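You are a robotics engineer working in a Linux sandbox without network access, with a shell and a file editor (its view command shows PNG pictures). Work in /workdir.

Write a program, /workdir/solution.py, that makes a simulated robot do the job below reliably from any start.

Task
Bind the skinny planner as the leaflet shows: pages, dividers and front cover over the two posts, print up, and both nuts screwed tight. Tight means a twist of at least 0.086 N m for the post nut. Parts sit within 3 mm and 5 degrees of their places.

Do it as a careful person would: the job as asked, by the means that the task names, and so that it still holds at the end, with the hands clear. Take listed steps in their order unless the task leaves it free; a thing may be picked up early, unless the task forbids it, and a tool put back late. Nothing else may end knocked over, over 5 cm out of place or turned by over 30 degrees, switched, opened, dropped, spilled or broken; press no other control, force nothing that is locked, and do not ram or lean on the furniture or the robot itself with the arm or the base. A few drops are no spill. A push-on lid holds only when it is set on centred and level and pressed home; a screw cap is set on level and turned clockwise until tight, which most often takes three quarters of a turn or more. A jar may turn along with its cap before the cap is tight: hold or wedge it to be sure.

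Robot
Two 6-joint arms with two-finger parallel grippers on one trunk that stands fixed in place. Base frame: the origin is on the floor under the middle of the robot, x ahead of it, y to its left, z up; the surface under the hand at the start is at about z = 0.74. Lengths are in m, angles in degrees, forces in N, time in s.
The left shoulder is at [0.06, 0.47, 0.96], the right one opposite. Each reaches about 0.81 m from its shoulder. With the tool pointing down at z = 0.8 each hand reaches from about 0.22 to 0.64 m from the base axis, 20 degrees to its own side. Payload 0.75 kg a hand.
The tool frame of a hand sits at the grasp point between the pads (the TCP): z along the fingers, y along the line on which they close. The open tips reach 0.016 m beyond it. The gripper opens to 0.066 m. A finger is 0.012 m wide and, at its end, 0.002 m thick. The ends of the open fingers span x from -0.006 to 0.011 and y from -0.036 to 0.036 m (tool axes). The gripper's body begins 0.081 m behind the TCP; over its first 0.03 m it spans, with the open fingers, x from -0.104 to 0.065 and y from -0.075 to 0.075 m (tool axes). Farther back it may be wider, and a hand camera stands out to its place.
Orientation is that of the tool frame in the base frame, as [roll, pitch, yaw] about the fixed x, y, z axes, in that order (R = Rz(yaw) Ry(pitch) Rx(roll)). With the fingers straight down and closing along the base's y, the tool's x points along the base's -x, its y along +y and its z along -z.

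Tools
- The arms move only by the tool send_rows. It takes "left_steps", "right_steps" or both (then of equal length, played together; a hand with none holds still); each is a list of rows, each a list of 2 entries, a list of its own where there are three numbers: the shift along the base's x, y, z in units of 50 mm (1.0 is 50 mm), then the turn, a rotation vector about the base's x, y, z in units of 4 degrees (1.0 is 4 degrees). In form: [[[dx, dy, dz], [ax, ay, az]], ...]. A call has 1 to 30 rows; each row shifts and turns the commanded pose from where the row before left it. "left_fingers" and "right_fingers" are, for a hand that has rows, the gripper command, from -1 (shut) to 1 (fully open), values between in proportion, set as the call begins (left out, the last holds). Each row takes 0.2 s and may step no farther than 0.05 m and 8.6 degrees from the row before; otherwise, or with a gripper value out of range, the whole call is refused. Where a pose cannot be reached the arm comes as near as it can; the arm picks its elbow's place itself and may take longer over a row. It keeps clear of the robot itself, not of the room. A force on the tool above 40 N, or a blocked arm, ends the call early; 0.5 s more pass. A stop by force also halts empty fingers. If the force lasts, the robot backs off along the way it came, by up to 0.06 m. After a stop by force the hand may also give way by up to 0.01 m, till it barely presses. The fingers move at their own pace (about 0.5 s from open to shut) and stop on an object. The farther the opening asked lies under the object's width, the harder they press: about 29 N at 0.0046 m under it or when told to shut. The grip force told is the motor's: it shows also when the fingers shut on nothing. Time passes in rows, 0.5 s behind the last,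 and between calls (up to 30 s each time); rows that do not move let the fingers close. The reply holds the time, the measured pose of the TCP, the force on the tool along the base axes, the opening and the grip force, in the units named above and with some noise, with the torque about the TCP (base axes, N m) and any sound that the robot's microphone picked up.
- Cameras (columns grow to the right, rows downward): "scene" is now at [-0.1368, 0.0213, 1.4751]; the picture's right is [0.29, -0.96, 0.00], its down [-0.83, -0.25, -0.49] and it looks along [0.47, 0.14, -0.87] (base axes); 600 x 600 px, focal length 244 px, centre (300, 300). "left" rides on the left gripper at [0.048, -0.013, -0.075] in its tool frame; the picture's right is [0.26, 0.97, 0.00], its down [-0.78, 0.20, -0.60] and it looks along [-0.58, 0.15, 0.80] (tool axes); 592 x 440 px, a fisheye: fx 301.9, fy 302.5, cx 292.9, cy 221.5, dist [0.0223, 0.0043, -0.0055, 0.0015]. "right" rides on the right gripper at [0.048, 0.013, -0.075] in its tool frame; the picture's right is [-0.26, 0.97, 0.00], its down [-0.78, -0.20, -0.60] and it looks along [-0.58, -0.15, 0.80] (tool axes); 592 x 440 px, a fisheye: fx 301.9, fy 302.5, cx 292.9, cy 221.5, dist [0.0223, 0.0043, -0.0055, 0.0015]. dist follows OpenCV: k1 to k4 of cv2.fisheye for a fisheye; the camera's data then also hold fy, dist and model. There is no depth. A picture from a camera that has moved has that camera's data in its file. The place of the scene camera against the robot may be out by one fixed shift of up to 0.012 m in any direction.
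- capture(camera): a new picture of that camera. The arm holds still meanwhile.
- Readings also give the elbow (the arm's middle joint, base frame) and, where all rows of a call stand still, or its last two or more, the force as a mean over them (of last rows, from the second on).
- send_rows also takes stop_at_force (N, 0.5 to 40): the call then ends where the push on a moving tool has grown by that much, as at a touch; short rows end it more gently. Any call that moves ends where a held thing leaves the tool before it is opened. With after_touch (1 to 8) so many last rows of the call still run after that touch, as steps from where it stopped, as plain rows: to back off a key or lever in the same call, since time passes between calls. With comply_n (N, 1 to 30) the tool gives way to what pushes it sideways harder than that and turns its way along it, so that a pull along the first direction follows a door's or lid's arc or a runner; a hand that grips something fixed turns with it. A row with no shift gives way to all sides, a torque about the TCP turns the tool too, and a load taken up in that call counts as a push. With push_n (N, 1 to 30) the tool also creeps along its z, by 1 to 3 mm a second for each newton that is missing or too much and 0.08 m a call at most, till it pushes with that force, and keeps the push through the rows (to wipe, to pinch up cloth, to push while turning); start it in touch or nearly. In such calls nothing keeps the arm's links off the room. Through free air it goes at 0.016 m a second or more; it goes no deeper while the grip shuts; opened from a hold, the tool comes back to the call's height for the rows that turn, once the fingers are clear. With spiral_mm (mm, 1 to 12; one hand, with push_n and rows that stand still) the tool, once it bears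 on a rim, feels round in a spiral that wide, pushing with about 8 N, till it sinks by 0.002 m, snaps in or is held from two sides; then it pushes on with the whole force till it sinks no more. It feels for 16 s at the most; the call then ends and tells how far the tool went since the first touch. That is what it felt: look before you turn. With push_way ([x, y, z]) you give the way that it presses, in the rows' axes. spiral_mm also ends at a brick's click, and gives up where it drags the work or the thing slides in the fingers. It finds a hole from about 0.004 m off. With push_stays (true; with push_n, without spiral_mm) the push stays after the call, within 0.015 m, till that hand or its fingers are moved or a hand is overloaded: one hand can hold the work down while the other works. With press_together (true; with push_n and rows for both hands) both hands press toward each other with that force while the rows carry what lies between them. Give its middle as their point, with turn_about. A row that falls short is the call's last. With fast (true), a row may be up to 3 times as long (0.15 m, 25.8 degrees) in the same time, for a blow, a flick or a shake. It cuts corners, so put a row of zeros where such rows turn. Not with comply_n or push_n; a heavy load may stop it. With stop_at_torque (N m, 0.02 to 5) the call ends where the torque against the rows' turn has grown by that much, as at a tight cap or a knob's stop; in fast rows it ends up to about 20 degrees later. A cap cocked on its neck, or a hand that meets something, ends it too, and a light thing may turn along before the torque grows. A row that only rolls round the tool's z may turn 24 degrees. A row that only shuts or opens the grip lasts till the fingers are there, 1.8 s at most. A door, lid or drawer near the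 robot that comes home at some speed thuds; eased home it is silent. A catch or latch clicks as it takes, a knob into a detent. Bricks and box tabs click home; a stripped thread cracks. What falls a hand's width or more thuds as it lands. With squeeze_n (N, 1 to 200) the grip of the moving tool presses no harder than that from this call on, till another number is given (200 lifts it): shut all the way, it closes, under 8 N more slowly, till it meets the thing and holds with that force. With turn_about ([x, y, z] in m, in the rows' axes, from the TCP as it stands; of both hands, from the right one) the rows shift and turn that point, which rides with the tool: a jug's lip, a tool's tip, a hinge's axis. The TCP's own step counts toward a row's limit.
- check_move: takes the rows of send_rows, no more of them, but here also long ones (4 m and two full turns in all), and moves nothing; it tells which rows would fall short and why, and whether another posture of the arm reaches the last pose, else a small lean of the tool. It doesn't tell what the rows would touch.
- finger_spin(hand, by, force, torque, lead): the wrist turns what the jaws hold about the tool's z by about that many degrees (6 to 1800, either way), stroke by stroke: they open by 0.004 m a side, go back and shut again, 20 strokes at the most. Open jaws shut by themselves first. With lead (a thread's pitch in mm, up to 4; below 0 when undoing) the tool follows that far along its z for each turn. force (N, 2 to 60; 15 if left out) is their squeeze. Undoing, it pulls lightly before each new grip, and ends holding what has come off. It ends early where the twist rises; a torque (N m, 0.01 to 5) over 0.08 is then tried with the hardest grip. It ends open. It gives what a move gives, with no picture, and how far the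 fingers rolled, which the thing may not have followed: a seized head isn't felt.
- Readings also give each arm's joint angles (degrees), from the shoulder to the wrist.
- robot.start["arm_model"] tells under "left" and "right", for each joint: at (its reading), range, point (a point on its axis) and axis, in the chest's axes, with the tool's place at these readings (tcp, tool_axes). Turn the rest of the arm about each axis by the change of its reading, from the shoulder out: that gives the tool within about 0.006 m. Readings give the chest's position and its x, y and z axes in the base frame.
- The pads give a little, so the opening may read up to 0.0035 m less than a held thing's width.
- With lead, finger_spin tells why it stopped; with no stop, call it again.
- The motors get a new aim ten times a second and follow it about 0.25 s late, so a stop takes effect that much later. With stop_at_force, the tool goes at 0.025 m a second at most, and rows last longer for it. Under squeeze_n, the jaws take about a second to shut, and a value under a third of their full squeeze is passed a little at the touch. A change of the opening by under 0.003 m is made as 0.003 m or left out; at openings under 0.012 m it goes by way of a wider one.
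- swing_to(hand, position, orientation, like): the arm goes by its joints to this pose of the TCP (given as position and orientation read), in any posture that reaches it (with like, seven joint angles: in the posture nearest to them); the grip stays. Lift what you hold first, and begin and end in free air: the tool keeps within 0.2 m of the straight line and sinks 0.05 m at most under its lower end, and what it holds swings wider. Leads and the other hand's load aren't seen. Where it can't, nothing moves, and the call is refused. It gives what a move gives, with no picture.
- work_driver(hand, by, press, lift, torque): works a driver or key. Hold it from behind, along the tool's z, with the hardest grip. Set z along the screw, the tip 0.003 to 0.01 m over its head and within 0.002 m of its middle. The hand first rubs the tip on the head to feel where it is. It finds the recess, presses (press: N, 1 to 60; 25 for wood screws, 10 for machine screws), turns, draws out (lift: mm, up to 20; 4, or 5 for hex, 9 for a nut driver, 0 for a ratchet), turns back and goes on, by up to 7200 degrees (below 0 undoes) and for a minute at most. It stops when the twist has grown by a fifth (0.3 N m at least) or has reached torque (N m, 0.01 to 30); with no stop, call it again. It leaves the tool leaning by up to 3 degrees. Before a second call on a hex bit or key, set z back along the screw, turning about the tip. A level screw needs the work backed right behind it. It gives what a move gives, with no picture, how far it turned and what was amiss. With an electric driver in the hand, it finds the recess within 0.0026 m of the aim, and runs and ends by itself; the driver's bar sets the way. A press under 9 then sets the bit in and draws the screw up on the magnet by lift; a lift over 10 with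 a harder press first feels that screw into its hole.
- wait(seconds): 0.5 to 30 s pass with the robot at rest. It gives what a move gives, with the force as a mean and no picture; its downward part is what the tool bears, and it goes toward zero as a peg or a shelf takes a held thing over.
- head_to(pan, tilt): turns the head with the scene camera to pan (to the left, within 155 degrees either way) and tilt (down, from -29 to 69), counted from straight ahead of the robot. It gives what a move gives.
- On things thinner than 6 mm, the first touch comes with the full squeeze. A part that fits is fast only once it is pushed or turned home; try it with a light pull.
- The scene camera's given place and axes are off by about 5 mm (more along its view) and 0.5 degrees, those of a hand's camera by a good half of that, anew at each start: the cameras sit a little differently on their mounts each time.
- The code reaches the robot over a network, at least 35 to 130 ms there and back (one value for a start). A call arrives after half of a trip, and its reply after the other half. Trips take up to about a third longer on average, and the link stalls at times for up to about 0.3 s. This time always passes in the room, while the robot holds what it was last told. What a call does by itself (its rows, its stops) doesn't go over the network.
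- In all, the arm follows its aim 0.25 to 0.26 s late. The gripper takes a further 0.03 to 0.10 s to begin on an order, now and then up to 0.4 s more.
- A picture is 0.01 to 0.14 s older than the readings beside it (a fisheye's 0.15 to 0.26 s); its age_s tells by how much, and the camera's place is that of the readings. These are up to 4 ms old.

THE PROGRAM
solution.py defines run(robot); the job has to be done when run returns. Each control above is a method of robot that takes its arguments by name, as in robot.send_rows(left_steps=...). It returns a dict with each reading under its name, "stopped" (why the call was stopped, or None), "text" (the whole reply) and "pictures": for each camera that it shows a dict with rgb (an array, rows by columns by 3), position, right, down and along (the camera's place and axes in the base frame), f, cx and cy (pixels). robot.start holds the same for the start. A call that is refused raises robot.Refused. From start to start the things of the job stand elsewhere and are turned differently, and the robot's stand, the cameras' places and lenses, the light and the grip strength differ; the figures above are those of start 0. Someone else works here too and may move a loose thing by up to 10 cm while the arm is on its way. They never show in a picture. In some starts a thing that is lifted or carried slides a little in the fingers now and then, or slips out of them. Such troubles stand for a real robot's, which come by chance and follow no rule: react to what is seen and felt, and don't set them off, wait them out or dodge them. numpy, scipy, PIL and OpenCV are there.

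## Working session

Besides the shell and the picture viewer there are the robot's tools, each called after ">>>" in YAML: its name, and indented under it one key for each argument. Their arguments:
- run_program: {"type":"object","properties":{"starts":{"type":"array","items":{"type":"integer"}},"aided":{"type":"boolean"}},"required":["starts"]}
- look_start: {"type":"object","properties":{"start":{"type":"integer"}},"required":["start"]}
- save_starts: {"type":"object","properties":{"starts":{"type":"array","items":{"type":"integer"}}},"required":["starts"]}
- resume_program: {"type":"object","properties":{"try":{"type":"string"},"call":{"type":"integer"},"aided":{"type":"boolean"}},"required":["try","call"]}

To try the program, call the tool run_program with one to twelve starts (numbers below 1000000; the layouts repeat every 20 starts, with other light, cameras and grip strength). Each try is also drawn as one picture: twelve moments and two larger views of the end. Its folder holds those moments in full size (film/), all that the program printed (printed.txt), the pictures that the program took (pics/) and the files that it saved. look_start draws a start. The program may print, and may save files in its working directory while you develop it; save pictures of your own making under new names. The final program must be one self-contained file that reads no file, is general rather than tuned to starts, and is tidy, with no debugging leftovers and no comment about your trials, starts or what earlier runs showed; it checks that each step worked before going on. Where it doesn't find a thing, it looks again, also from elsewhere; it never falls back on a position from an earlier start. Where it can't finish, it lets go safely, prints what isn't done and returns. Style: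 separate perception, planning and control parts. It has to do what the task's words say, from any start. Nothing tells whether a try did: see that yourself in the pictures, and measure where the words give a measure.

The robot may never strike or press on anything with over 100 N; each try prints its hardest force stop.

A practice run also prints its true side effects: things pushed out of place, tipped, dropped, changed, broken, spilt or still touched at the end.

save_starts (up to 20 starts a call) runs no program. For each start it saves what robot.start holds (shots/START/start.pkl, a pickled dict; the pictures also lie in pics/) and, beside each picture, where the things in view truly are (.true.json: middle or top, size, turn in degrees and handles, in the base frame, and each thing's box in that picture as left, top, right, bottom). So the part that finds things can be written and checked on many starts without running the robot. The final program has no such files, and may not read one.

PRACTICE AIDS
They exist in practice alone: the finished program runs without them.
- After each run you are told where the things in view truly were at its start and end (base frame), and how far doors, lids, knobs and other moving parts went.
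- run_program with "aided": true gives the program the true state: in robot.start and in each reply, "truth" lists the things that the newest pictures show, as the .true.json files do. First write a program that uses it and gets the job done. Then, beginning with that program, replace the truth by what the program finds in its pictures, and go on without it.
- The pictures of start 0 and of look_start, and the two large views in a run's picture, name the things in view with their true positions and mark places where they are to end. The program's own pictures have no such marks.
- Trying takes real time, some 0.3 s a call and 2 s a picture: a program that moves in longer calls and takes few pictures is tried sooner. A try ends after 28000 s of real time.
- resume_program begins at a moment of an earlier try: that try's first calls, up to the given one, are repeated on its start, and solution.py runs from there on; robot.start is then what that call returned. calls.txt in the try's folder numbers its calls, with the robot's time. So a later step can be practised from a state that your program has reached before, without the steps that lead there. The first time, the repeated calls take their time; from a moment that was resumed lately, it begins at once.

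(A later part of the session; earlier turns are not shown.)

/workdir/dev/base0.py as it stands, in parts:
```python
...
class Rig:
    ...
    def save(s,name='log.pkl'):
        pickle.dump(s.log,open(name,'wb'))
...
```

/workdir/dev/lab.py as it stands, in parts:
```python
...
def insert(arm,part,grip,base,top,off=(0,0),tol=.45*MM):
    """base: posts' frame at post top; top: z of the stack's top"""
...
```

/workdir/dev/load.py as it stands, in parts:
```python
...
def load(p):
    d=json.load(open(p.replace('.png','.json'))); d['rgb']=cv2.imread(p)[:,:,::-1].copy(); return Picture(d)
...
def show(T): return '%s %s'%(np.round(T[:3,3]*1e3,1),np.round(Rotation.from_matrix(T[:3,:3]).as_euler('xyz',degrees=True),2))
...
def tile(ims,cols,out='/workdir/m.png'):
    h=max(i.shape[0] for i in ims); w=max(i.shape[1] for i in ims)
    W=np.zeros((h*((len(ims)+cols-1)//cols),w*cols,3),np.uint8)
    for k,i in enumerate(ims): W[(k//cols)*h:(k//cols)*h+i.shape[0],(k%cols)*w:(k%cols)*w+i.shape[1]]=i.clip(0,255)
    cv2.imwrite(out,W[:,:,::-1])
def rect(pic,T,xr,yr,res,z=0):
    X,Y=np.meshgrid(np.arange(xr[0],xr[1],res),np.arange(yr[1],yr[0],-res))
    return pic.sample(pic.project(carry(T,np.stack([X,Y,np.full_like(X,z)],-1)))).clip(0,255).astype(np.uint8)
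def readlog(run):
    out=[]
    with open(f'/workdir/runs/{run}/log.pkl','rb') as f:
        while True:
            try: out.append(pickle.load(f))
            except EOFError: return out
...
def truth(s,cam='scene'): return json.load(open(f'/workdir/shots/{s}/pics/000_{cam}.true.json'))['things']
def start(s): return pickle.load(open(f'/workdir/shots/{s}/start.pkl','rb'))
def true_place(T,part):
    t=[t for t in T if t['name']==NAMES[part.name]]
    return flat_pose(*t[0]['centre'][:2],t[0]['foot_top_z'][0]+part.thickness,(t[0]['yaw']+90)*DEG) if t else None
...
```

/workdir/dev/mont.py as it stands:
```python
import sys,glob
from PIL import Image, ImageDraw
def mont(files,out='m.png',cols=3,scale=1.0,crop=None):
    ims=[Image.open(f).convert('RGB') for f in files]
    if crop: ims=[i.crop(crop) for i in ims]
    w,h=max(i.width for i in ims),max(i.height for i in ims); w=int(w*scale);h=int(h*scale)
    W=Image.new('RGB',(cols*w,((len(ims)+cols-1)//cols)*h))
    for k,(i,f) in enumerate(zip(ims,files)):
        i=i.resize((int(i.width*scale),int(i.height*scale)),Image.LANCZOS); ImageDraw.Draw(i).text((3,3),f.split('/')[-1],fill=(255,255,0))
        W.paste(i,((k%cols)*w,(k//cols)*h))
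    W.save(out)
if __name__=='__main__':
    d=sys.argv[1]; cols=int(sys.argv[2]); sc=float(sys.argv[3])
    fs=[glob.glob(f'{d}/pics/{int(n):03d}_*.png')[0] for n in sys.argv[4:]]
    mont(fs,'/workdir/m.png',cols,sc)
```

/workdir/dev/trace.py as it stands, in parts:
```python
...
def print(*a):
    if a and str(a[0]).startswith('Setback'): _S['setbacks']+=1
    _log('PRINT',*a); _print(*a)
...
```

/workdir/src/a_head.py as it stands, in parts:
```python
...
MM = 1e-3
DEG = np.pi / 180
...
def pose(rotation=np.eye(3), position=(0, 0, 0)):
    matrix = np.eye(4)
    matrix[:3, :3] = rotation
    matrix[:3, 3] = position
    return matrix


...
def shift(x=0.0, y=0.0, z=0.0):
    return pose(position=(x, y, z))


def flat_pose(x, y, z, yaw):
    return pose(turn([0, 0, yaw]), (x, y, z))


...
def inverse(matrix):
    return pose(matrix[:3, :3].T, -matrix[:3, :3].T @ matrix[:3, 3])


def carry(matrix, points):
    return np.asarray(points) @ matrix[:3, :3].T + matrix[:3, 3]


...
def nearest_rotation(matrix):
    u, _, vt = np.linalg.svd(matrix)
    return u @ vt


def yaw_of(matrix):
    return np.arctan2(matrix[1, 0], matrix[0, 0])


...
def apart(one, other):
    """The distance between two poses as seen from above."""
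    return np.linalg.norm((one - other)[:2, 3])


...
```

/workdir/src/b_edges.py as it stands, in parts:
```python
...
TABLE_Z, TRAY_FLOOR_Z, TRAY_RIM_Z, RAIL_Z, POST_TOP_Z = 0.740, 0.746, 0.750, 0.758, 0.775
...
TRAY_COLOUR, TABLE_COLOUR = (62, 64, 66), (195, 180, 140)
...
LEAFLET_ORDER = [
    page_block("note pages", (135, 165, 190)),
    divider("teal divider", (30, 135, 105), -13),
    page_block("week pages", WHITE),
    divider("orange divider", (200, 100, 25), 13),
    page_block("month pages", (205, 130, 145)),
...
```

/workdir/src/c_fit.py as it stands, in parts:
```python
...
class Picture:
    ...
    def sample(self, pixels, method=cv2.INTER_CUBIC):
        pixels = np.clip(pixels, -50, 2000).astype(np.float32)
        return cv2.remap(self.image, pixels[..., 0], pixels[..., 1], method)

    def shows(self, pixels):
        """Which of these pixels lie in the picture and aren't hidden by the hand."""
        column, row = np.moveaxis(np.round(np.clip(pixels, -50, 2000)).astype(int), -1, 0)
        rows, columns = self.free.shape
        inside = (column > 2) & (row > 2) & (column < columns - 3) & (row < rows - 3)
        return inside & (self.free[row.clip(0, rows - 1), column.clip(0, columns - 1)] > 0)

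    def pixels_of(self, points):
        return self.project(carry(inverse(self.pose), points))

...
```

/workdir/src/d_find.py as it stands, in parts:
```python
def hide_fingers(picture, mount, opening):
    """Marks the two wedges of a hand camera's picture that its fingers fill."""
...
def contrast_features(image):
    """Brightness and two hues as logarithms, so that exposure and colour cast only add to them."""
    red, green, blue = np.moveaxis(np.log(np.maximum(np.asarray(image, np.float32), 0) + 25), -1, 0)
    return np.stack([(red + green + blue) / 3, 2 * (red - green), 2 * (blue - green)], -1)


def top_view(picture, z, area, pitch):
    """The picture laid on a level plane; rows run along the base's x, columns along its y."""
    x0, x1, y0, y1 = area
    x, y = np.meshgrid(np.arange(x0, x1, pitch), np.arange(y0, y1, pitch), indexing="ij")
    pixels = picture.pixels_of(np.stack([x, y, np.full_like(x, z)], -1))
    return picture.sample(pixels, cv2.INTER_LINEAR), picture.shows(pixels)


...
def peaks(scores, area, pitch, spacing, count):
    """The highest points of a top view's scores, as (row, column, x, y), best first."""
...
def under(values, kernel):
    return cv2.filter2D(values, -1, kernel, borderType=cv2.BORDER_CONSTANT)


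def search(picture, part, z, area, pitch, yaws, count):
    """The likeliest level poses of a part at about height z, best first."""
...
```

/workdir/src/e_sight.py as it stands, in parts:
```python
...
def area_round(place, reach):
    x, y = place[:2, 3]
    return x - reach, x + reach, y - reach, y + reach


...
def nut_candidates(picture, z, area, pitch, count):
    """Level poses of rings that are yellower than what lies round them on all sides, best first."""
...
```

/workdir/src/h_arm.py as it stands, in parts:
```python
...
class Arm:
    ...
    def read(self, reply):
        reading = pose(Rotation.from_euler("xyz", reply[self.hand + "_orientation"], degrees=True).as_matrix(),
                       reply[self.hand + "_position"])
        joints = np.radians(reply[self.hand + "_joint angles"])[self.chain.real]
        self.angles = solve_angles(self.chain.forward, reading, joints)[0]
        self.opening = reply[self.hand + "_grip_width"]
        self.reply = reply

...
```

```bash
cd /workdir && cat > dev/tv.sh <<'E'
#!/bin/bash
# tv.sh RUN from to : compact trace view
sed -n "${2:-1},${3:-9999}p" /workdir/runs/$1/trace.txt | sed -e 's/ F\[[^]]*\]//; s/ p[0-9]* */ /; s/|0\.0 0\.0 /|/g; s/|-0\.0 -*0\.0 /|/g; s/|0\.0 -0\.0 /|/g; s/ -> None//; s/  */ /g; s/hold<0.0 0.0 0.0|0.0>/hold0/' | cut -c1-${4:-200}
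E
chmod +x dev/tv.sh; grep -n "> bind_sheet\|! bind" runs/017_start103/trace.txt | cut -c1-120 | head; n=$(grep -n "> bind_sheet week" runs/017_start103/trace.txt | head -1 | cut -d: -f1); dev/tv.sh 017_start103 $n $((n+45)) 170
```

```text
66:  97.4 c88   p42  > bind_sheet note pages
87: 163.0 c124  p50  > bind_sheet teal divider
117: 233.0 c169  p63  > bind_sheet week pages
129: 247.6 c181  p67  ! bind_sheet Setback the planner isn't where it was
132: 259.8 c187  p67  > bind_sheet week pages
147: 284.4 c207  p74  ! bind_sheet Setback the left arm fell short (stopped in row 10 (left hand): the held thing left t
148: 287.2 c209  p74  > bind_sheet week pages
162: 348.0 c254  p92  ! bind_sheet Setback the week pages can't be found or reached
163: 348.0 c254  p92  > bind_sheet week pages
174: 402.2 c297  p110 ! bind_sheet Setback the week pages can't be found or reached
 233.0 c169 > bind_sheet week pages
 233.0 c170 = choose_leg week pages <388.8 409.0 763.0|-0.5> <392.1 197.1 780.0|-30.8> -> leg 0.0 left hold0 <388.8 409.0 763.0|-0.5>-><392.1 197.1 780.0|-30.8> last 
 236.4 c173 = sight_sheet week pages <388.8 409.0 763.0|-0.5> -> fit 1.00 <387.9 408.6 763.5|-0.1 0.1 -0.7> 
 236.4 c173 = measure week pages <388.8 409.0 763.0|-0.5> -> <387.9 408.6 763.2|-0.7> 
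 236.4 c173 = note_if_bound week pages <387.9 408.6 763.2|-0.7> -> False 
 244.6 c178 = pick week pages leg 0.0 left hold0 <387.9 408.6 763.2|-0.7>-><392.1 197.1 780.0|-30.8> last toolT<389.9 407.4 814.0|-0.1 0.1 -0.2> w55.4 gripT<-1.6 0.0 4.9|
 244.6 c178 > thread_sheet 
 247.6 c181 = sight_held week pages <366.3 153.5 800.1|0.0 0.9 -31.1> -> fit 0.92 <366.0 153.4 800.0|0.0 0.5 -31.4> 
 247.6 c181 = look_with_load -> . toolT<365.1 154.3 805.0|0.0 0.9 -31.1> w55.4 gripT<-1.3 0.3 5.0|-0.0 0.4 0.4> 
 247.6 c181 = sight_sheet teal divider <392.1 197.1 751.0|-30.8> 
 247.6 c181 = measure teal divider <392.1 197.1 751.0|-30.8> 
 247.6 c181 ! thread_sheet Setback the planner isn't where it was
 247.6 c181 ! bind_sheet Setback the planner isn't where it was
 252.0 c182 > put_down <387.9 408.6 763.0|-0.7>
 259.8 c187 = lower_and_let_go <387.9 408.6 763.0|-0.7> 0.001 toolT<392.7 409.6 817.0|0.4 -0.7 0.0> w66.0 
 259.8 c187 > bind_sheet week pages
 259.8 c187 > find teal divider
 262.5 c189 = spot_sheets teal divider 0.751 [0.12, 0.62, -0.45, 0.85] 0.55 -> [<392.7 184.6 751.0|-31.5>] 
 266.4 c193 = spot_sheets teal divider 0.751 [0.1927, 0.5927, -0.0154, 0.3846] 0.55 -> [<393.1 197.9 751.0|-30.7>] 
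 269.6 c197 = sight_sheet teal divider <393.1 197.9 751.0|-30.7> -> fit 0.95 <392.1 197.6 751.6|-1.1 0.1 -30.8> 
 269.6 c197 = measure teal divider <393.1 197.9 751.0|-30.7> -> <392.2 197.9 751.2|-30.8> 
 269.6 c197 = find -> <392.2 197.9 751.0|-30.8> 
 269.6 c198 = choose_leg week pages <387.9 408.6 763.0|-0.7> <392.2 197.9 780.0|-30.8> -> leg 0.0 left hold0 <387.9 408.6 763.0|-0.7>-><392.2 197.9 780.0|-30.8> last 
 273.0 c201 = sight_sheet week pages <387.9 408.6 763.0|-0.7> -> fit 1.00 <390.3 411.1 763.1|0.1 0.1 -0.3> 
 273.0 c201 = measure week pages <387.9 408.6 763.0|-0.7> -> <390.3 411.1 763.1|-0.3> 
 273.0 c201 = note_if_bound week pages <390.3 411.1 763.1|-0.3> -> False 
 281.3 c206 = pick week pages leg 0.0 left hold0 <390.3 411.1 763.1|-0.3>-><392.2 197.9 780.0|-30.8> last toolT<385.9 413.5 815.2|-0.1 0.6 1.0> w55.4 gripT<-1.9 0.0 5.8|0
 281.3 c206 > thread_sheet 
 284.4 c207 NOTE send_rows stopped in row 10 (left hand): the held thing left the tool; the commanded pose is now the measured one
 284.4 c207 ! thread_sheet Setback the left arm fell short (stopped in row 10 (left hand): the held thing left the tool; the commanded pose is now the measured one)
 284.4 c207 ! bind_sheet Setback the left arm fell short (stopped in row 10 (left hand): the held thing left the tool; the commanded pose is now the measured one)
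 287.2 c209 > bind_sheet week pages
 287.2 c210 = choose_leg week pages <365.2 156.8 756.0|-30.6> <392.2 197.9 780.0|-30.8> -> leg 2.8 left hold0 <365.2 156.8 756.0|-30.6>-><392.2 197.9 780.0|-30.8> last (4
 293.2 c213 = sight_sheet week pages <365.2 156.8 756.0|-30.6> 
 293.2 c213 = measure week pages <365.2 156.8 756.0|-30.6> 
 297.6 c215 = spot_sheets week pages 0.763 [0.12, 0.62, -0.45, 0.85] 0.55 -> [] 
 301.2 c219 = spot_sheets week pages 0.763 [0.14, 0.54, 0.05, 0.45] 0.55 -> [] 
 308.4 c223 = spot_sheets week pages 0.763 [0.14, 0.54, -0.2, 0.2] 0.55 -> [] 
 315.1 c228 = spot_sheets week pages 0.763 [0.14, 0.54, 0.3, 0.7] 0.55 -> [] 
 320.3 c232 = spot_sheets week pages 0.763 [0.14, 0.54, -0.45, -0.05] 0.55 -> [] 
 326.8 c237 = spot_sheets week pages 0.763 [0.14, 0.54, 0.5, 0.9] 0.55 -> [] 
 331.9 c240 = spot_sheets week pages 0.763 [0.26, 0.66, 0.05, 0.45] 0.55 -> [] 
 335.5 c244 = spot_sheets week pages 0.763 [0.26, 0.66, 0.3, 0.7] 0.55 -> [] 
 341.3 c249 = spot_sheets week pages 0.763 [0.26, 0.66, -0.45, -0.05] 0.55 -> [] 
 348.0 c254 = spot_sheets week pages 0.763 [0.26, 0.66, 0.5, 0.9] 0.55 -> [] 
 348.0 c254 ! bind_sheet Setback the week pages can't be found or reached
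```

```bash
cd /workdir && python dev/mont.py runs/017_start103 3 1.0 180 212 215 219 197 173 2>&1 | tail -1; ls runs/017_start103/pics | grep png | sed -n '60,80p' | tr '\n' ' '
```

```text
IndexError: list index out of range
180_left.png 181_left.png 188_left.png 189_left.png 194_left.png 195_left.png 196_left.png 199_left.png 200_left.png 208_left.png 209_left.png 218_scene.png 221_left.png 222_left.png 225_left.png 226_left.png 229_left.png 230_left.png 243_left.png 244_left.png 246_scene.png 
```

```bash
cd /workdir && head -12 runs/017_start103/calls.txt | cut -c1-150; ls runs/017_start103/pics | grep png | head -8 | tr '\n' ' '; cat > dev/mont.py <<'E'
"""mont.py RUN cols scale p p p  (p = capture count column of trace.txt)"""
import sys,glob,os
from PIL import Image, ImageDraw
def pics(run):
    d=run if os.path.isdir(run) else '/workdir/runs/'+run
    fs=sorted(glob.glob(d+'/pics/*.png'),key=lambda f:int(os.path.basename(f).split('_')[0]))
    return [None]+[f for f in fs if not os.path.basename(f).startswith('000_')]
def mont(files,out='m.png',cols=3,scale=1.0,crop=None,labels=None):
    ims=[Image.open(f).convert('RGB') for f in files]
    if crop: ims=[i.crop(crop) for i in ims]
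    w,h=max(i.width for i in ims),max(i.height for i in ims); w=int(w*scale);h=int(h*scale)
    W=Image.new('RGB',(cols*w,((len(ims)+cols-1)//cols)*h))
    for k,(i,f) in enumerate(zip(ims,labels or files)):
        i=i.resize((int(i.width*scale),int(i.height*scale)),Image.LANCZOS); ImageDraw.Draw(i).text((3,3),f.split('/')[-1],fill=(255,255,0))
        W.paste(i,((k%cols)*w,(k//cols)*h))
    W.save(out)
if __name__=='__main__':
    if os.path.exists('/workdir/m.png'): os.remove('/workdir/m.png')
    P=pics(sys.argv[1]); cols=int(sys.argv[2]); sc=float(sys.argv[3])
    mont([P[int(n)] for n in sys.argv[4:]],'/workdir/m.png',cols,sc,labels=['p'+n for n in sys.argv[4:]])
E
sed -i 's/s\/ p\[0-9\]\* \*\/ \/; /s\/ c[0-9]* *\/ \/; /' dev/tv.sh; cat dev/tv.sh; sed -n '124,160p' runs/017_start103/trace.txt | awk '{print $2,$3,$5}' | grep "sight_sheet\|spot_" | tr '\n' ';'
```

```text
1 1.2 s send_rows
2 1.3 s capture
3 2.5 s send_rows
4 2.6 s capture
5 5.9 s send_rows
6 9.3 s send_rows
7 9.4 s capture
8 11.3 s check_move
9 14.1 s send_rows
10 14.2 s capture
11 14.3 s capture
12 15.2 s check_move
000_left.png 000_right.png 000_scene.png 002_left.png 004_right.png 008_scene.png 011_left.png 012_left.png #!/bin/bash
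# tv.sh RUN from to : compact trace view
sed -n "${2:-1},${3:-9999}p" /workdir/runs/$1/trace.txt | sed -e 's/ F\[[^]]*\]//; s/ c[0-9]* */ /; s/|0\.0 0\.0 /|/g; s/|-0\.0 -*0\.0 /|/g; s/|0\.0 -0\.0 /|/g; s/ -> None//; s/  */ /g; s/hold<0.0 0.0 0.0|0.0>/hold0/' | cut -c1-${4:-200}
c181 p67 sight_sheet;c189 p68 spot_sheets;c193 p70 spot_sheets;c197 p72 sight_sheet;c201 p74 sight_sheet;c213 p76 sight_sheet;c215 p77 spot_sheets;c219 p79 spot_sheets;c223 p80 spot_sheets;c228 p82 spot_sheets;c232 p83 spot_sheets;c237 p85 spot_sheets;c240 p86 spot_sheets;c244 p88 spot_sheets;c249 p90 spot_sheets;
```

```bash
cd /workdir && python - <<'E'
exec(open('dev/load.py').read())
sys.path.insert(0,'dev'); import mont
for run in ('017_start103','017_start110'):
    L=readlog(run); caps=[(i,k['camera']) for i,(n,k,r) in enumerate(L) if n=='capture']
    P=mont.pics(run)
    print(len(caps),len(P)-1,[(c[0],os.path.basename(p)) for c,p in list(zip(caps,P[1:]))[60:70]])
E
python dev/mont.py 017_start103 3 1.0 67 76 77 79 72 65
```

```text
181 181 [(167, '194_left.png'), (168, '195_left.png'), (169, '196_left.png'), (172, '199_left.png'), (173, '200_left.png'), (180, '208_left.png'), (181, '209_left.png'), (189, '218_scene.png'), (192, '221_left.png'), (193, '222_left.png')]
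256 256 [(195, '227_left.png'), (196, '228_left.png'), (200, '233_right.png'), (207, '240_right.png'), (208, '241_right.png'), (217, '252_left.png'), (218, '253_left.png'), (223, '258_left.png'), (224, '259_left.png'), (231, '267_left.png')]
```

View /workdir/m.png

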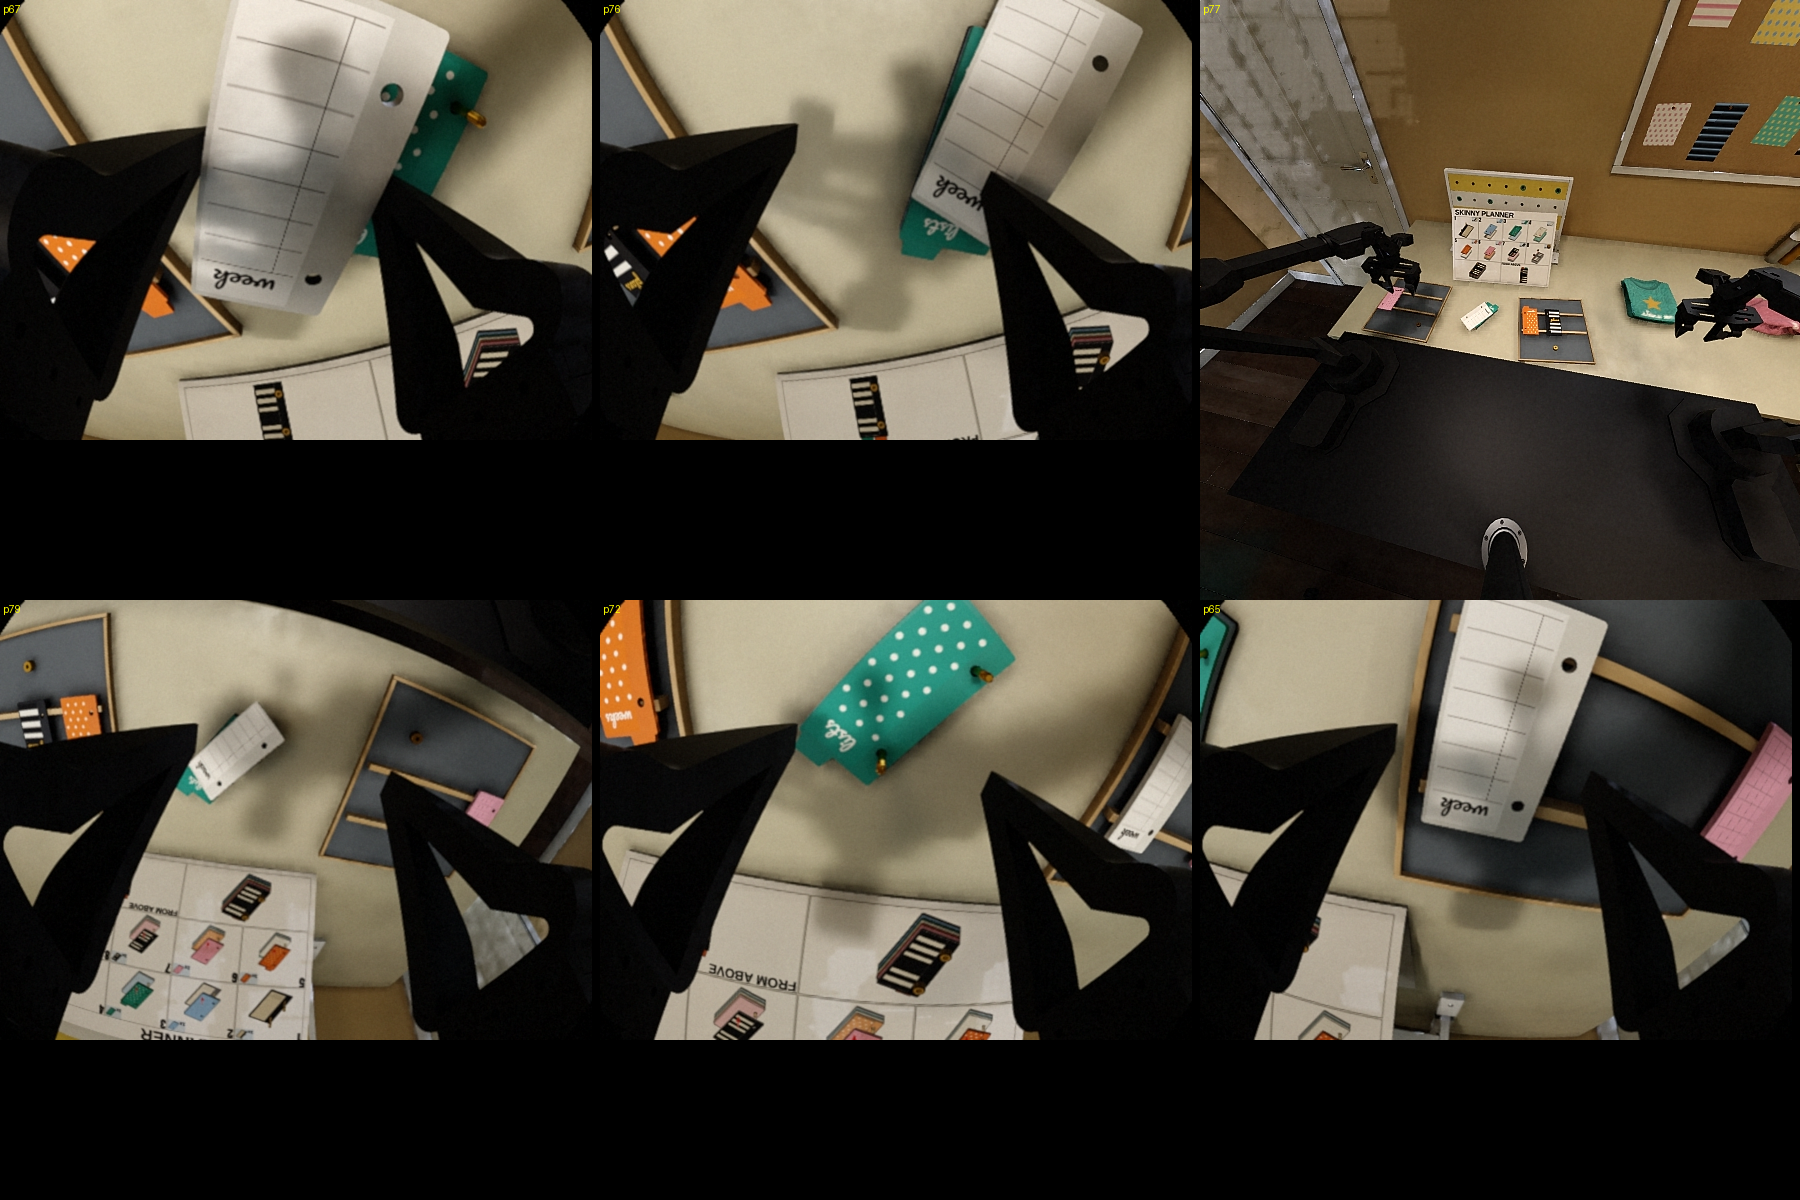

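```bash
cd /workdir && dev/tv.sh 017_start100 66 135 175 | grep -v "note_if_bound\|look_with_load\|= measure\|settle" | tail -32
```

```text
 146.4 p49 = spot_sheets back cover 0.743 [0.1294, 0.5294, 0.06283, 0.4628] 0.55 -> [<344.1 255.1 743.0|68.2>] 
 150.1 p51 = sight_sheet back cover <344.1 255.1 743.0|68.2> -> fit 1.00 <345.2 255.4 742.4|-0.1 0.1 68.1> 
 150.1 p51 = find -> <345.4 255.3 743.0|68.1> 
 150.1 p51 = choose_leg note pages <332.2 601.1 768.0|-1.7> <345.4 255.3 780.0|68.1> -> leg 3.0 left hold0 <332.2 601.1 768.0|-1.7>-><345.4 255.3 780.0|68.1> last (6s cpu)
 159.7 p53 = sight_sheet note pages <332.2 601.1 768.0|-1.7> -> fit 0.99 <332.6 603.3 768.5|0.1 0.1 -1.6> 
 167.1 p53 = pick note pages leg 3.0 left hold0 <332.6 603.3 768.5|0.1 0.1 -1.6>-><345.4 255.3 780.0|68.1> last toolT<332.5 603.1 814.1|0.1 0.2 -0.5> w55.5 gripT<1.5 0.0 11.5|
 167.1 p53 > thread_sheet 
 172.1 p54 = sight_held note pages <393.8 232.9 792.2|0.8 0.1 68.4> -> fit 1.00 <394.3 233.6 792.8|1.1 0.1 68.1> 
 172.1 p54 = sight_sheet back cover <345.4 255.3 743.0|68.1> -> fit 0.63 <344.5 254.5 744.3|-2.4 0.5 68.5> 
 172.1 p54 = sight_posts <344.5 254.5 776.3|68.5> -> fit 1.00 <344.6 254.3 776.3|68.6> 
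 194.4 p54 = set_on left T<344.6 255.0 792.2|-0.3 -0.0 68.8> err [-0.3 0. -2.1 0. 0.3 0.3] 
 194.4 p56 = sight_held note pages <343.8 254.7 778.4|0.2 0.0 68.8> -> fit 0.98 <344.1 254.6 781.5|6.1 -0.1 68.9> 
 197.3 p58 = sight_held note pages <396.1 234.6 804.6|0.1 -0.4 67.7> -> fit 0.96 <396.0 234.6 805.4|2.0 -0.2 67.6> 
 197.3 p58 = sight_sheet back cover <344.5 254.5 744.3|68.5> -> fit 0.59 <344.5 255.3 743.2|0.2 -1.4 -110.4> 
 206.9 p60 = sight_held note pages <290.6 275.5 814.9|0.1 -0.1 -110.6> -> fit 0.97 <290.6 275.6 814.8|0.1 -0.3 -110.6> 
 206.9 p60 = sight_sheet back cover <344.4 255.2 743.0|-111.2> 
 206.9 p60 ! thread_sheet Setback the planner isn't where it was
 206.9 p60 ! bind_sheet Setback the planner isn't where it was
 213.5 p60 > put_down <332.6 603.3 768.0|-1.6>
 219.9 p60 = lower_and_let_go <332.6 603.3 768.0|-1.6> 0.001 toolT<336.5 609.1 821.4|-7.3 -0.6 -1.6> w66.0 
 219.9 p60 > bind_sheet note pages
 219.9 p60 > find back cover
 222.9 p61 = spot_sheets back cover 0.743 [0.12, 0.62, -0.45, 0.85] 0.55 -> [] 
 226.9 p63 = spot_sheets back cover 0.743 [0.14, 0.54, 0.05, 0.45] 0.55 -> [] 
 234.2 p65 = spot_sheets back cover 0.743 [0.14, 0.54, -0.2, 0.2] 0.55 -> [] 
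 241.0 p67 = spot_sheets back cover 0.743 [0.14, 0.54, 0.3, 0.7] 0.55 -> [] 
 246.2 p68 = spot_sheets back cover 0.743 [0.14, 0.54, -0.45, -0.05] 0.55 -> [] 
 252.7 p70 = spot_sheets back cover 0.743 [0.14, 0.54, 0.5, 0.9] 0.55 -> [] 
 258.0 p72 = spot_sheets back cover 0.743 [0.26, 0.66, 0.05, 0.45] 0.55 -> [] 
 261.8 p74 = spot_sheets back cover 0.743 [0.26, 0.66, 0.3, 0.7] 0.55 -> [] 
 267.6 p76 = spot_sheets back cover 0.743 [0.26, 0.66, -0.45, -0.05] 0.55 -> [] 
 274.4 p77 = spot_sheets back cover 0.743 [0.26, 0.66, 0.5, 0.9] 0.55 -> [] 
```

```bash
cd /workdir && dev/tv.sh 017_start117 1 45 150 | grep -v "fit_mount\|= measure" | tail -22; python dev/mont.py 017_start117 3 1.0 3 17 19 21 23 25
```

```text
 33.5 p14 > calibrate note pages
 33.5 p14 > find note pages
 37.3 p15 = spot_sheets note pages 0.763 [0.12, 0.62, -0.45, 0.85] 0.55 -> [] 
 40.7 p17 = spot_sheets note pages 0.763 [0.14, 0.54, 0.05, 0.45] 0.55 -> [] 
 47.6 p19 = spot_sheets note pages 0.763 [0.14, 0.54, -0.2, 0.2] 0.55 -> [] 
 54.1 p20 = spot_sheets note pages 0.763 [0.14, 0.54, 0.3, 0.7] 0.55 -> [] 
 59.0 p21 = spot_sheets note pages 0.763 [0.14, 0.54, -0.45, -0.05] 0.55 -> [] 
 65.2 p23 = spot_sheets note pages 0.763 [0.14, 0.54, 0.5, 0.9] 0.55 -> [] 
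 70.2 p25 = spot_sheets note pages 0.763 [0.26, 0.66, 0.05, 0.45] 0.55 -> [] 
 73.7 p26 = spot_sheets note pages 0.763 [0.26, 0.66, 0.3, 0.7] 0.55 -> [] 
 79.1 p27 = spot_sheets note pages 0.763 [0.26, 0.66, -0.45, -0.05] 0.55 -> [] 
 85.6 p28 = spot_sheets note pages 0.763 [0.26, 0.66, 0.5, 0.9] 0.55 -> [] 
 85.6 p28 ! find Setback the note pages can't be found
 85.6 p28 ! calibrate Setback the note pages can't be found
 85.6 p28 > calibrate note pages
 85.6 p28 > find note pages
 89.4 p29 = spot_sheets note pages 0.763 [0.12, 0.62, -0.45, 0.85] 0.55 -> [] 
 92.8 p31 = spot_sheets note pages 0.763 [0.14, 0.54, 0.05, 0.45] 0.55 -> [] 
 99.8 p32 = spot_sheets note pages 0.763 [0.14, 0.54, -0.2, 0.2] 0.55 -> [] 
 106.3 p34 = spot_sheets note pages 0.763 [0.14, 0.54, 0.3, 0.7] 0.55 -> [] 
 111.2 p36 = spot_sheets note pages 0.763 [0.14, 0.54, -0.45, -0.05] 0.55 -> [] 
 117.7 p38 = spot_sheets note pages 0.763 [0.14, 0.54, 0.5, 0.9] 0.55 -> [] 
```

View /workdir/m.png

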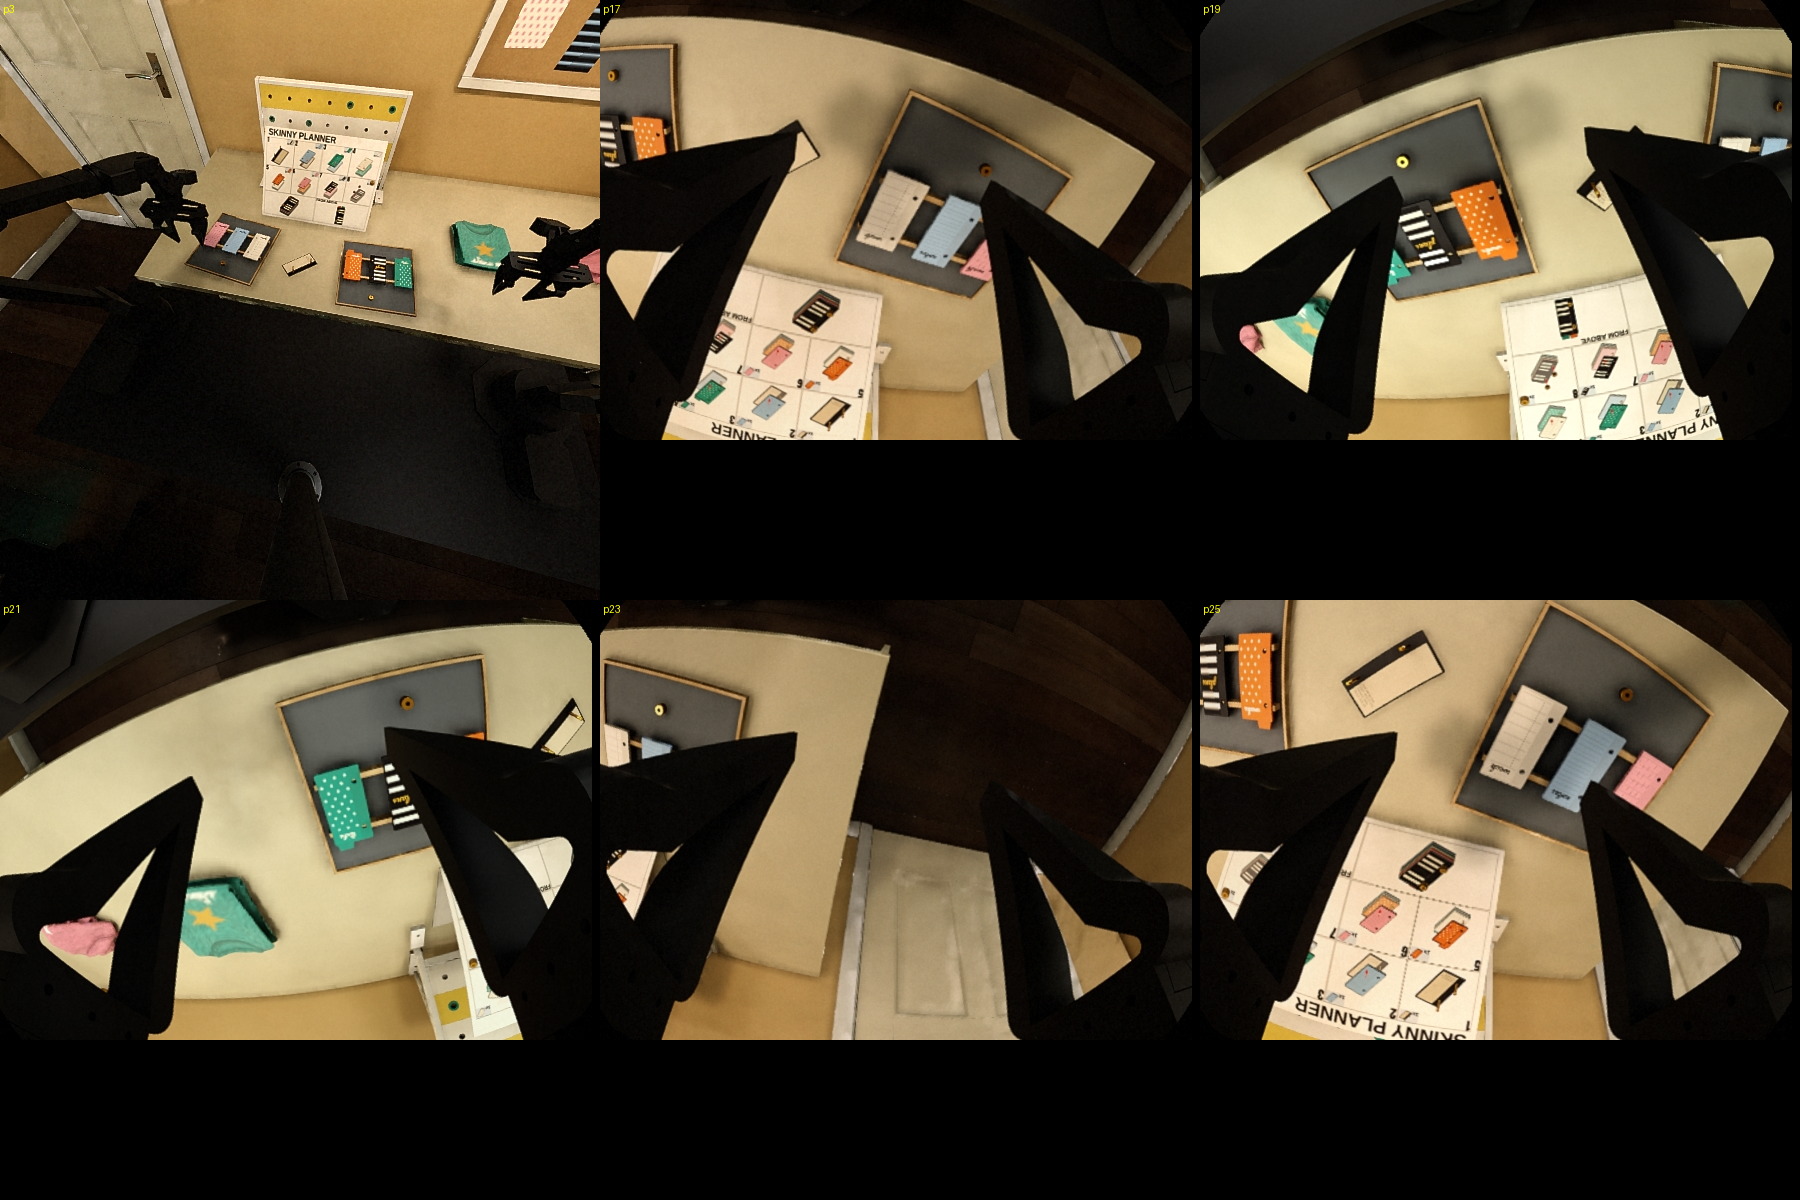

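```bash
cd /workdir && cat > dev/t_col.py <<'E'
exec(open('/workdir/dev/load.py').read())
def table_colour(pic):
    image,shown=top_view(pic,TABLE_Z,(0.2,0.52,-0.45,0.7),5*MM)
    f=contrast_features(image[shown]); ref=contrast_features(TABLE_COLOUR)
    m=ref.copy()
    for w in (0.5,0.3,0.15,0.1,0.1):
        k=np.exp(-0.5*(((f-m)*[0.4,1,1]/w)**2).sum(1)); m=(f*k[:,None]).sum(0)/k.sum()
    return m,k.sum()
res={p.name:[] for p in LEAFLET_ORDER[:5]}; tabs=[]
items=[]
for s in range(20):
    for cam in ('scene','left','right'): items.append((s,cam,f'shots/{s}/pics/000_{cam}.png',truth(s,cam)))
for run in ('017_start100','017_start103','017_start110','017_start117'):
    for cam in ('scene','left','right'): items.append((int(run[-3:]),cam,f'runs/{run}/pics/000_{cam}.png',truth(int(run[-3:])%20,cam)))
for s,cam,f,T in items:
    pic=load(f)
    if cam!='scene':
        st=start(s%20); mount=pose(np.array([[.26 if cam=='left' else -.26,.97,0],[-.78,.2 if cam=='left' else -.2,-.6],[-.58,.15 if cam=='left' else -.15,.8]]).T,[.048,-.013 if cam=='left' else .013,-.075])
        hide_fingers(pic,mount,.066)
    m,n=table_colour(pic); tabs.append([*m,n])
    for p in LEAFLET_ORDER[:5]:
        pl=true_place(T,p)
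        if pl is None: continue
        if cam!='scene':
            c=search(pic,p,pl[2,3],area_round(pl,.1),3*MM,[yaw_of(pl)],3); pl=min(c,key=lambda q:apart(q,pl))
        px=pic.pixels_of(carry(pl,[[(x,y,0) for x in np.linspace(-40,40,9)*MM for y in (-.012,0,.012)]]))
        if pic.shows(px).mean()<.9: continue
        c=contrast_features(np.median(pic.sample(px)[0],0))
        if c[0]>4.3: res[p.name].append([*c,*(c-m)])
tabs=np.array(tabs); print('table',np.percentile(tabs,[0,5,50,95,100],0))
for k,v in res.items(): print(k,len(v)); print(np.percentile(v,[5,25,50,75,95],0))
print(contrast_features([p.colour for p in LEAFLET_ORDER]),contrast_features(TABLE_COLOUR))
E
python dev/t_col.py
```

```text
table [[   5.02    0.01   -0.71 1680.34]
 [   5.05    0.09   -0.62 2351.25]
 [   5.2     0.2    -0.44 4181.56]
 [   5.37    0.31   -0.31 5890.65]
 [   5.43    0.4    -0.26 6265.01]]
note pages 45
[[ 4.95 -0.39  0.   -0.16 -0.49  0.55]
 [ 5.16 -0.28  0.09  0.05 -0.44  0.59]
 [ 5.26 -0.21  0.15  0.1  -0.42  0.6 ]
 [ 5.35 -0.17  0.2   0.13 -0.41  0.63]
 [ 5.44 -0.12  0.28  0.19 -0.37  0.67]]
teal divider 64
[[ 4.6  -1.74 -0.5  -0.5  -1.95  0.07]
 [ 4.78 -1.6  -0.39 -0.42 -1.75  0.09]
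 [ 4.88 -1.44 -0.32 -0.32 -1.66  0.11]
 [ 4.99 -1.3  -0.27 -0.25 -1.46  0.13]
 [ 5.11 -1.08 -0.19 -0.16 -1.29  0.16]]
week pages 42
[[ 5.19  0.05 -0.38 -0.04 -0.09  0.19]
 [ 5.27  0.08 -0.26  0.13 -0.07  0.22]
 [ 5.36  0.15 -0.2   0.2  -0.06  0.24]
 [ 5.44  0.16 -0.17  0.3  -0.04  0.27]
 [ 5.54  0.2  -0.08  0.35 -0.04  0.28]]
orange divider 51
[[ 4.73  0.73 -2.03 -0.44  0.51 -1.51]
 [ 4.85  0.91 -1.72 -0.35  0.75 -1.32]
 [ 4.94  1.03 -1.55 -0.24  0.84 -1.09]
 [ 5.02  1.1  -1.38 -0.19  0.92 -0.92]
 [ 5.15  1.23 -1.16 -0.13  1.01 -0.72]]
month pages 45
[[ 5.11  0.52 -0.12 -0.02  0.39  0.45]
 [ 5.19  0.62 -0.02  0.07  0.44  0.46]
 [ 5.27  0.65  0.03  0.09  0.48  0.49]
 [ 5.38  0.71  0.08  0.14  0.5   0.5 ]
 [ 5.43  0.76  0.18  0.21  0.54  0.54]]
[[ 5.23 -0.34  0.25]
 [ 4.65 -2.14 -0.42]
 [ 5.43  0.06 -0.16]
 [ 4.72  1.18 -1.83]
 [ 5.21  0.79  0.18]
 [ 3.85  0.04  0.09]] [ 5.27  0.14 -0.43]
```

```bash
cd /workdir && cat >> dev/load.py <<'E'
def told_mount(cam):
    s=1 if cam=='left' else -1
    return pose(nearest_rotation(np.array([[.26*s,.97,0],[-.78,.2*s,-.6],[-.58,.15*s,.8]]).T),[.048,-.013*s,-.075])
def captures(run):
    """(p index, camera, file, truth, opening, call)"""
    sys.path.insert(0,'/workdir/dev'); import mont
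    L=readlog(run); P=mont.pics(run); p=0; w={'left':.066,'right':.066}; out=[]
    for i,(n,k,r) in enumerate(L):
        if isinstance(r,dict):
            for h in w: w[h]=r.get(h+'_grip_width',w[h])
        if n=='capture':
            p+=1; out.append((p,k['camera'],P[p],r.get('truth',[]),w.get(k['camera']),i))
    return out
def load_hand(f,cam,w):
    pic=load(f)
    if cam!='scene': hide_fingers(pic,told_mount(cam),w)
    return pic
E
cat > dev/t_nut.py <<'E'
exec(open('/workdir/dev/load.py').read())
import itertools
tiles=[];bad=[]
seen=set()
for run in ('017_start100','017_start103','017_start110','017_start117'):
    for p,cam,f,T,w,c in captures(run):
        if cam=='scene': continue
        pic=load_hand(f,cam,w); key=(run,cam,*np.round(pic.pose[:3,3]/.03))
        if pic.pose[2,3]<1.0 or key in seen: continue
        seen.add(key)
        nuts=[flat_pose(*t['centre'][:2],t['foot_top_z'][1],0) for t in T if t['name']=='post nut']
        area=area_round(pic.pose,.3); area=(0.17,0.58,area[2],area[3])
        cands=nut_candidates(pic,.756,area,1.2*MM,6)
        for q in cands:
            im=cv2.resize(rect(pic,inverse(pic.pose)@q,(-.02,.02),(-.02,.02),.001),(80,80))
            (tiles if any(apart(q,n)<.028 for n in nuts) else bad).append(im)
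        for n in nuts:
            if pic.shows(pic.pixels_of(n[None,:3,3]))[0] and not any(apart(q,n)<.028 for q in cands): print('missed',run,p,show(n))
print(len(tiles),len(bad))
tile(tiles[:60]+[np.zeros((80,80,3))]*(60-len(tiles[:60]))+bad[:100],20)
E
python dev/t_nut.py
```

```text
missed 017_start100 66 [227. 422. 756.] [0. 0. 0.]
missed 017_start103 32 [291. -93. 756.] [0. 0. 0.]
missed 017_start103 78 [291. -93. 756.] [0. 0. 0.]
missed 017_start110 1 [310. 418. 756.] [0. 0. 0.]
missed 017_start110 4 [ 302. -184.  756.] [0. 0. 0.]
missed 017_start110 161 [279.  -1. 756.] [0. 0. 0.]
missed 017_start110 168 [441. 140. 777.] [0. 0. 0.]
missed 017_start110 204 [441. 140. 777.] [0. 0. 0.]
missed 017_start110 239 [279.  -1. 756.] [0. 0. 0.]
missed 017_start110 248 [441. 140. 777.] [0. 0. 0.]
missed 017_start117 16 [ 323. -125.  756.] [0. 0. 0.]
missed 017_start117 18 [354. 402. 756.] [0. 0. 0.]
missed 017_start117 22 [354. 402. 756.] [0. 0. 0.]
missed 017_start117 90 [354. 402. 756.] [0. 0. 0.]
missed 017_start117 182 [ 323. -125.  756.] [0. 0. 0.]
missed 017_start117 188 [354. 402. 756.] [0. 0. 0.]
64 286
```

View /workdir/m.png

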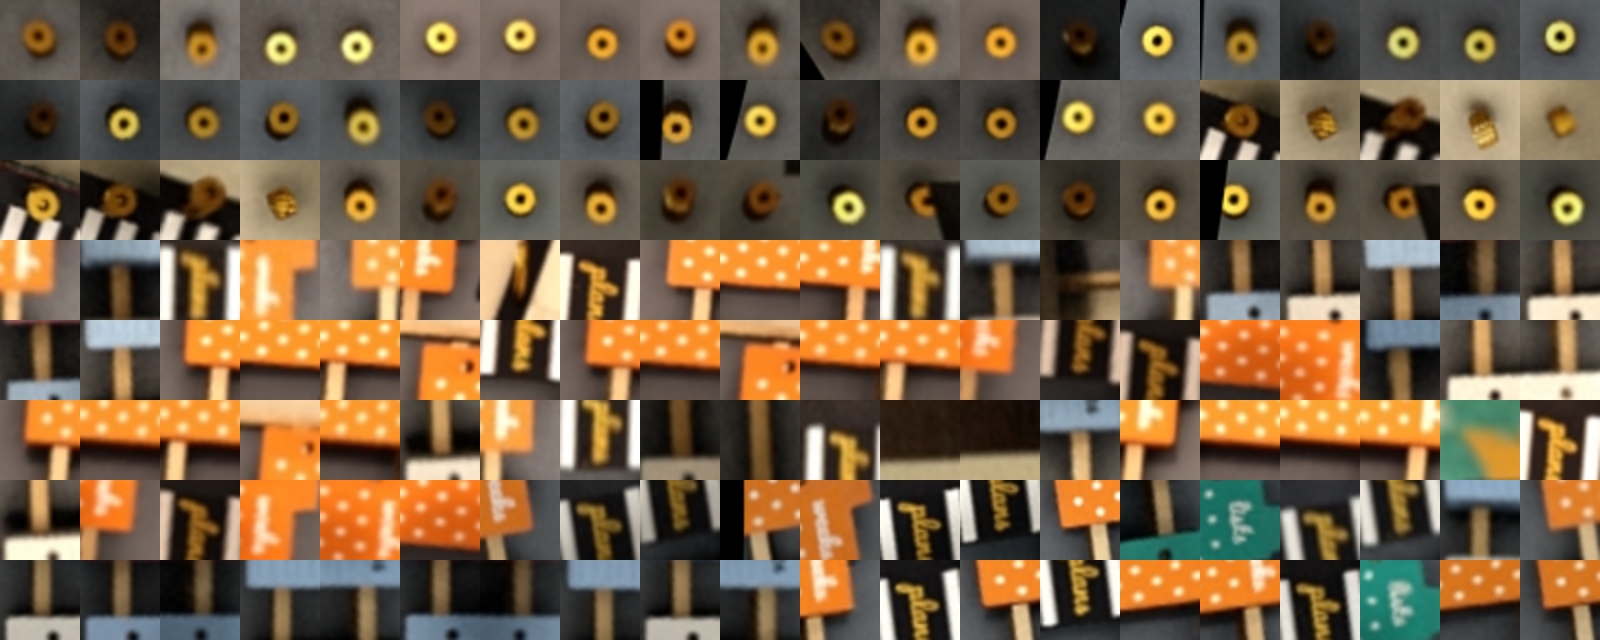

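```bash
cd /workdir && cat > dev/t_nut2.py <<'E'
exec(open('/workdir/dev/load.py').read())
def scores_of(picture,z,area,pitch,worst,rin,rout,off):
    image, shown = top_view(picture, z, area, pitch)
    image = np.maximum(image, 0) + off
    brass = np.log(image[..., 0] / image[..., 2])
    x, y = np.meshgrid(*[np.arange(-int(15 * MM / pitch), int(15 * MM / pitch) + 1) * pitch / MM] * 2)
    radius, sector = np.hypot(x, y), np.floor(np.arctan2(y, x) / (30 * DEG)) % 12
    contrasts = []
    for k in range(12):
        ring, outside = ((sector == k) & (low < radius) & (radius < high) for low, high in (rin, rout))
        contrasts.append(under(brass, (ring / ring.sum() - outside / outside.sum()).astype(np.float32)))
    return np.sort(contrasts, 0)[:worst].mean(0) * cv2.erode(shown.astype(np.uint8), (radius < 5).astype(np.uint8))
pics=[];seen=set()
for run in ('017_start100','017_start103','017_start110','017_start117'):
    for p,cam,f,T,w,c in captures(run):
        if cam=='scene': continue
        pic=load_hand(f,cam,w); key=(run,cam,*np.round(pic.pose[:3,3]/.03))
        if pic.pose[2,3]<1.0 or key in seen: continue
        seen.add(key); pics.append((run,p,pic,T))
for cfg in [(1,(3,7),(10,15),10),(2,(3,7),(10,15),10),(2,(2,6),(11,15),10),(3,(2,6),(11,15),10)]:
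    good=[];bad=[]
    for run,p,pic,T in pics:
        nuts=[flat_pose(*t['centre'][:2],t['foot_top_z'][1],0) for t in T if t['name']=='post nut']
        area=area_round(pic.pose,.3); area=(0.17,0.58,area[2],area[3])
        S=scores_of(pic,.756,area,1.2*MM,*cfg); got=set()
        for r,c,x,y in peaks(S,area,1.2*MM,15*MM,4):
            m=[i for i,n in enumerate(nuts) if apart(shift(x,y),n)<.03 and i not in got]
            if m: good.append(S[r,c]); got.add(m[0])
            else: bad.append(S[r,c])
    print(cfg,len(good),np.sort(good)[[0,1,2,4,6,10,15,30]],np.sort(bad)[::-1][[0,1,2,4,8,16,32]])
E
python dev/t_nut2.py
```

```text
(1, (3, 7), (10, 15), 10) 69 [0.14 0.17 0.2  0.31 0.34 0.45 0.65 0.87] [0.83 0.55 0.51 0.49 0.38 0.33 0.3 ]
(2, (3, 7), (10, 15), 10) 69 [0.15 0.18 0.21 0.33 0.35 0.46 0.65 0.89] [0.85 0.56 0.56 0.49 0.42 0.36 0.32]
(2, (2, 6), (11, 15), 10) 69 [0.22 0.23 0.26 0.39 0.47 0.61 0.88 1.03] [1.2  0.77 0.69 0.6  0.53 0.42 0.39]
(3, (2, 6), (11, 15), 10) 69 [0.24 0.24 0.28 0.39 0.48 0.62 0.89 1.06] [1.18 0.8  0.71 0.62 0.58 0.5  0.41]
```

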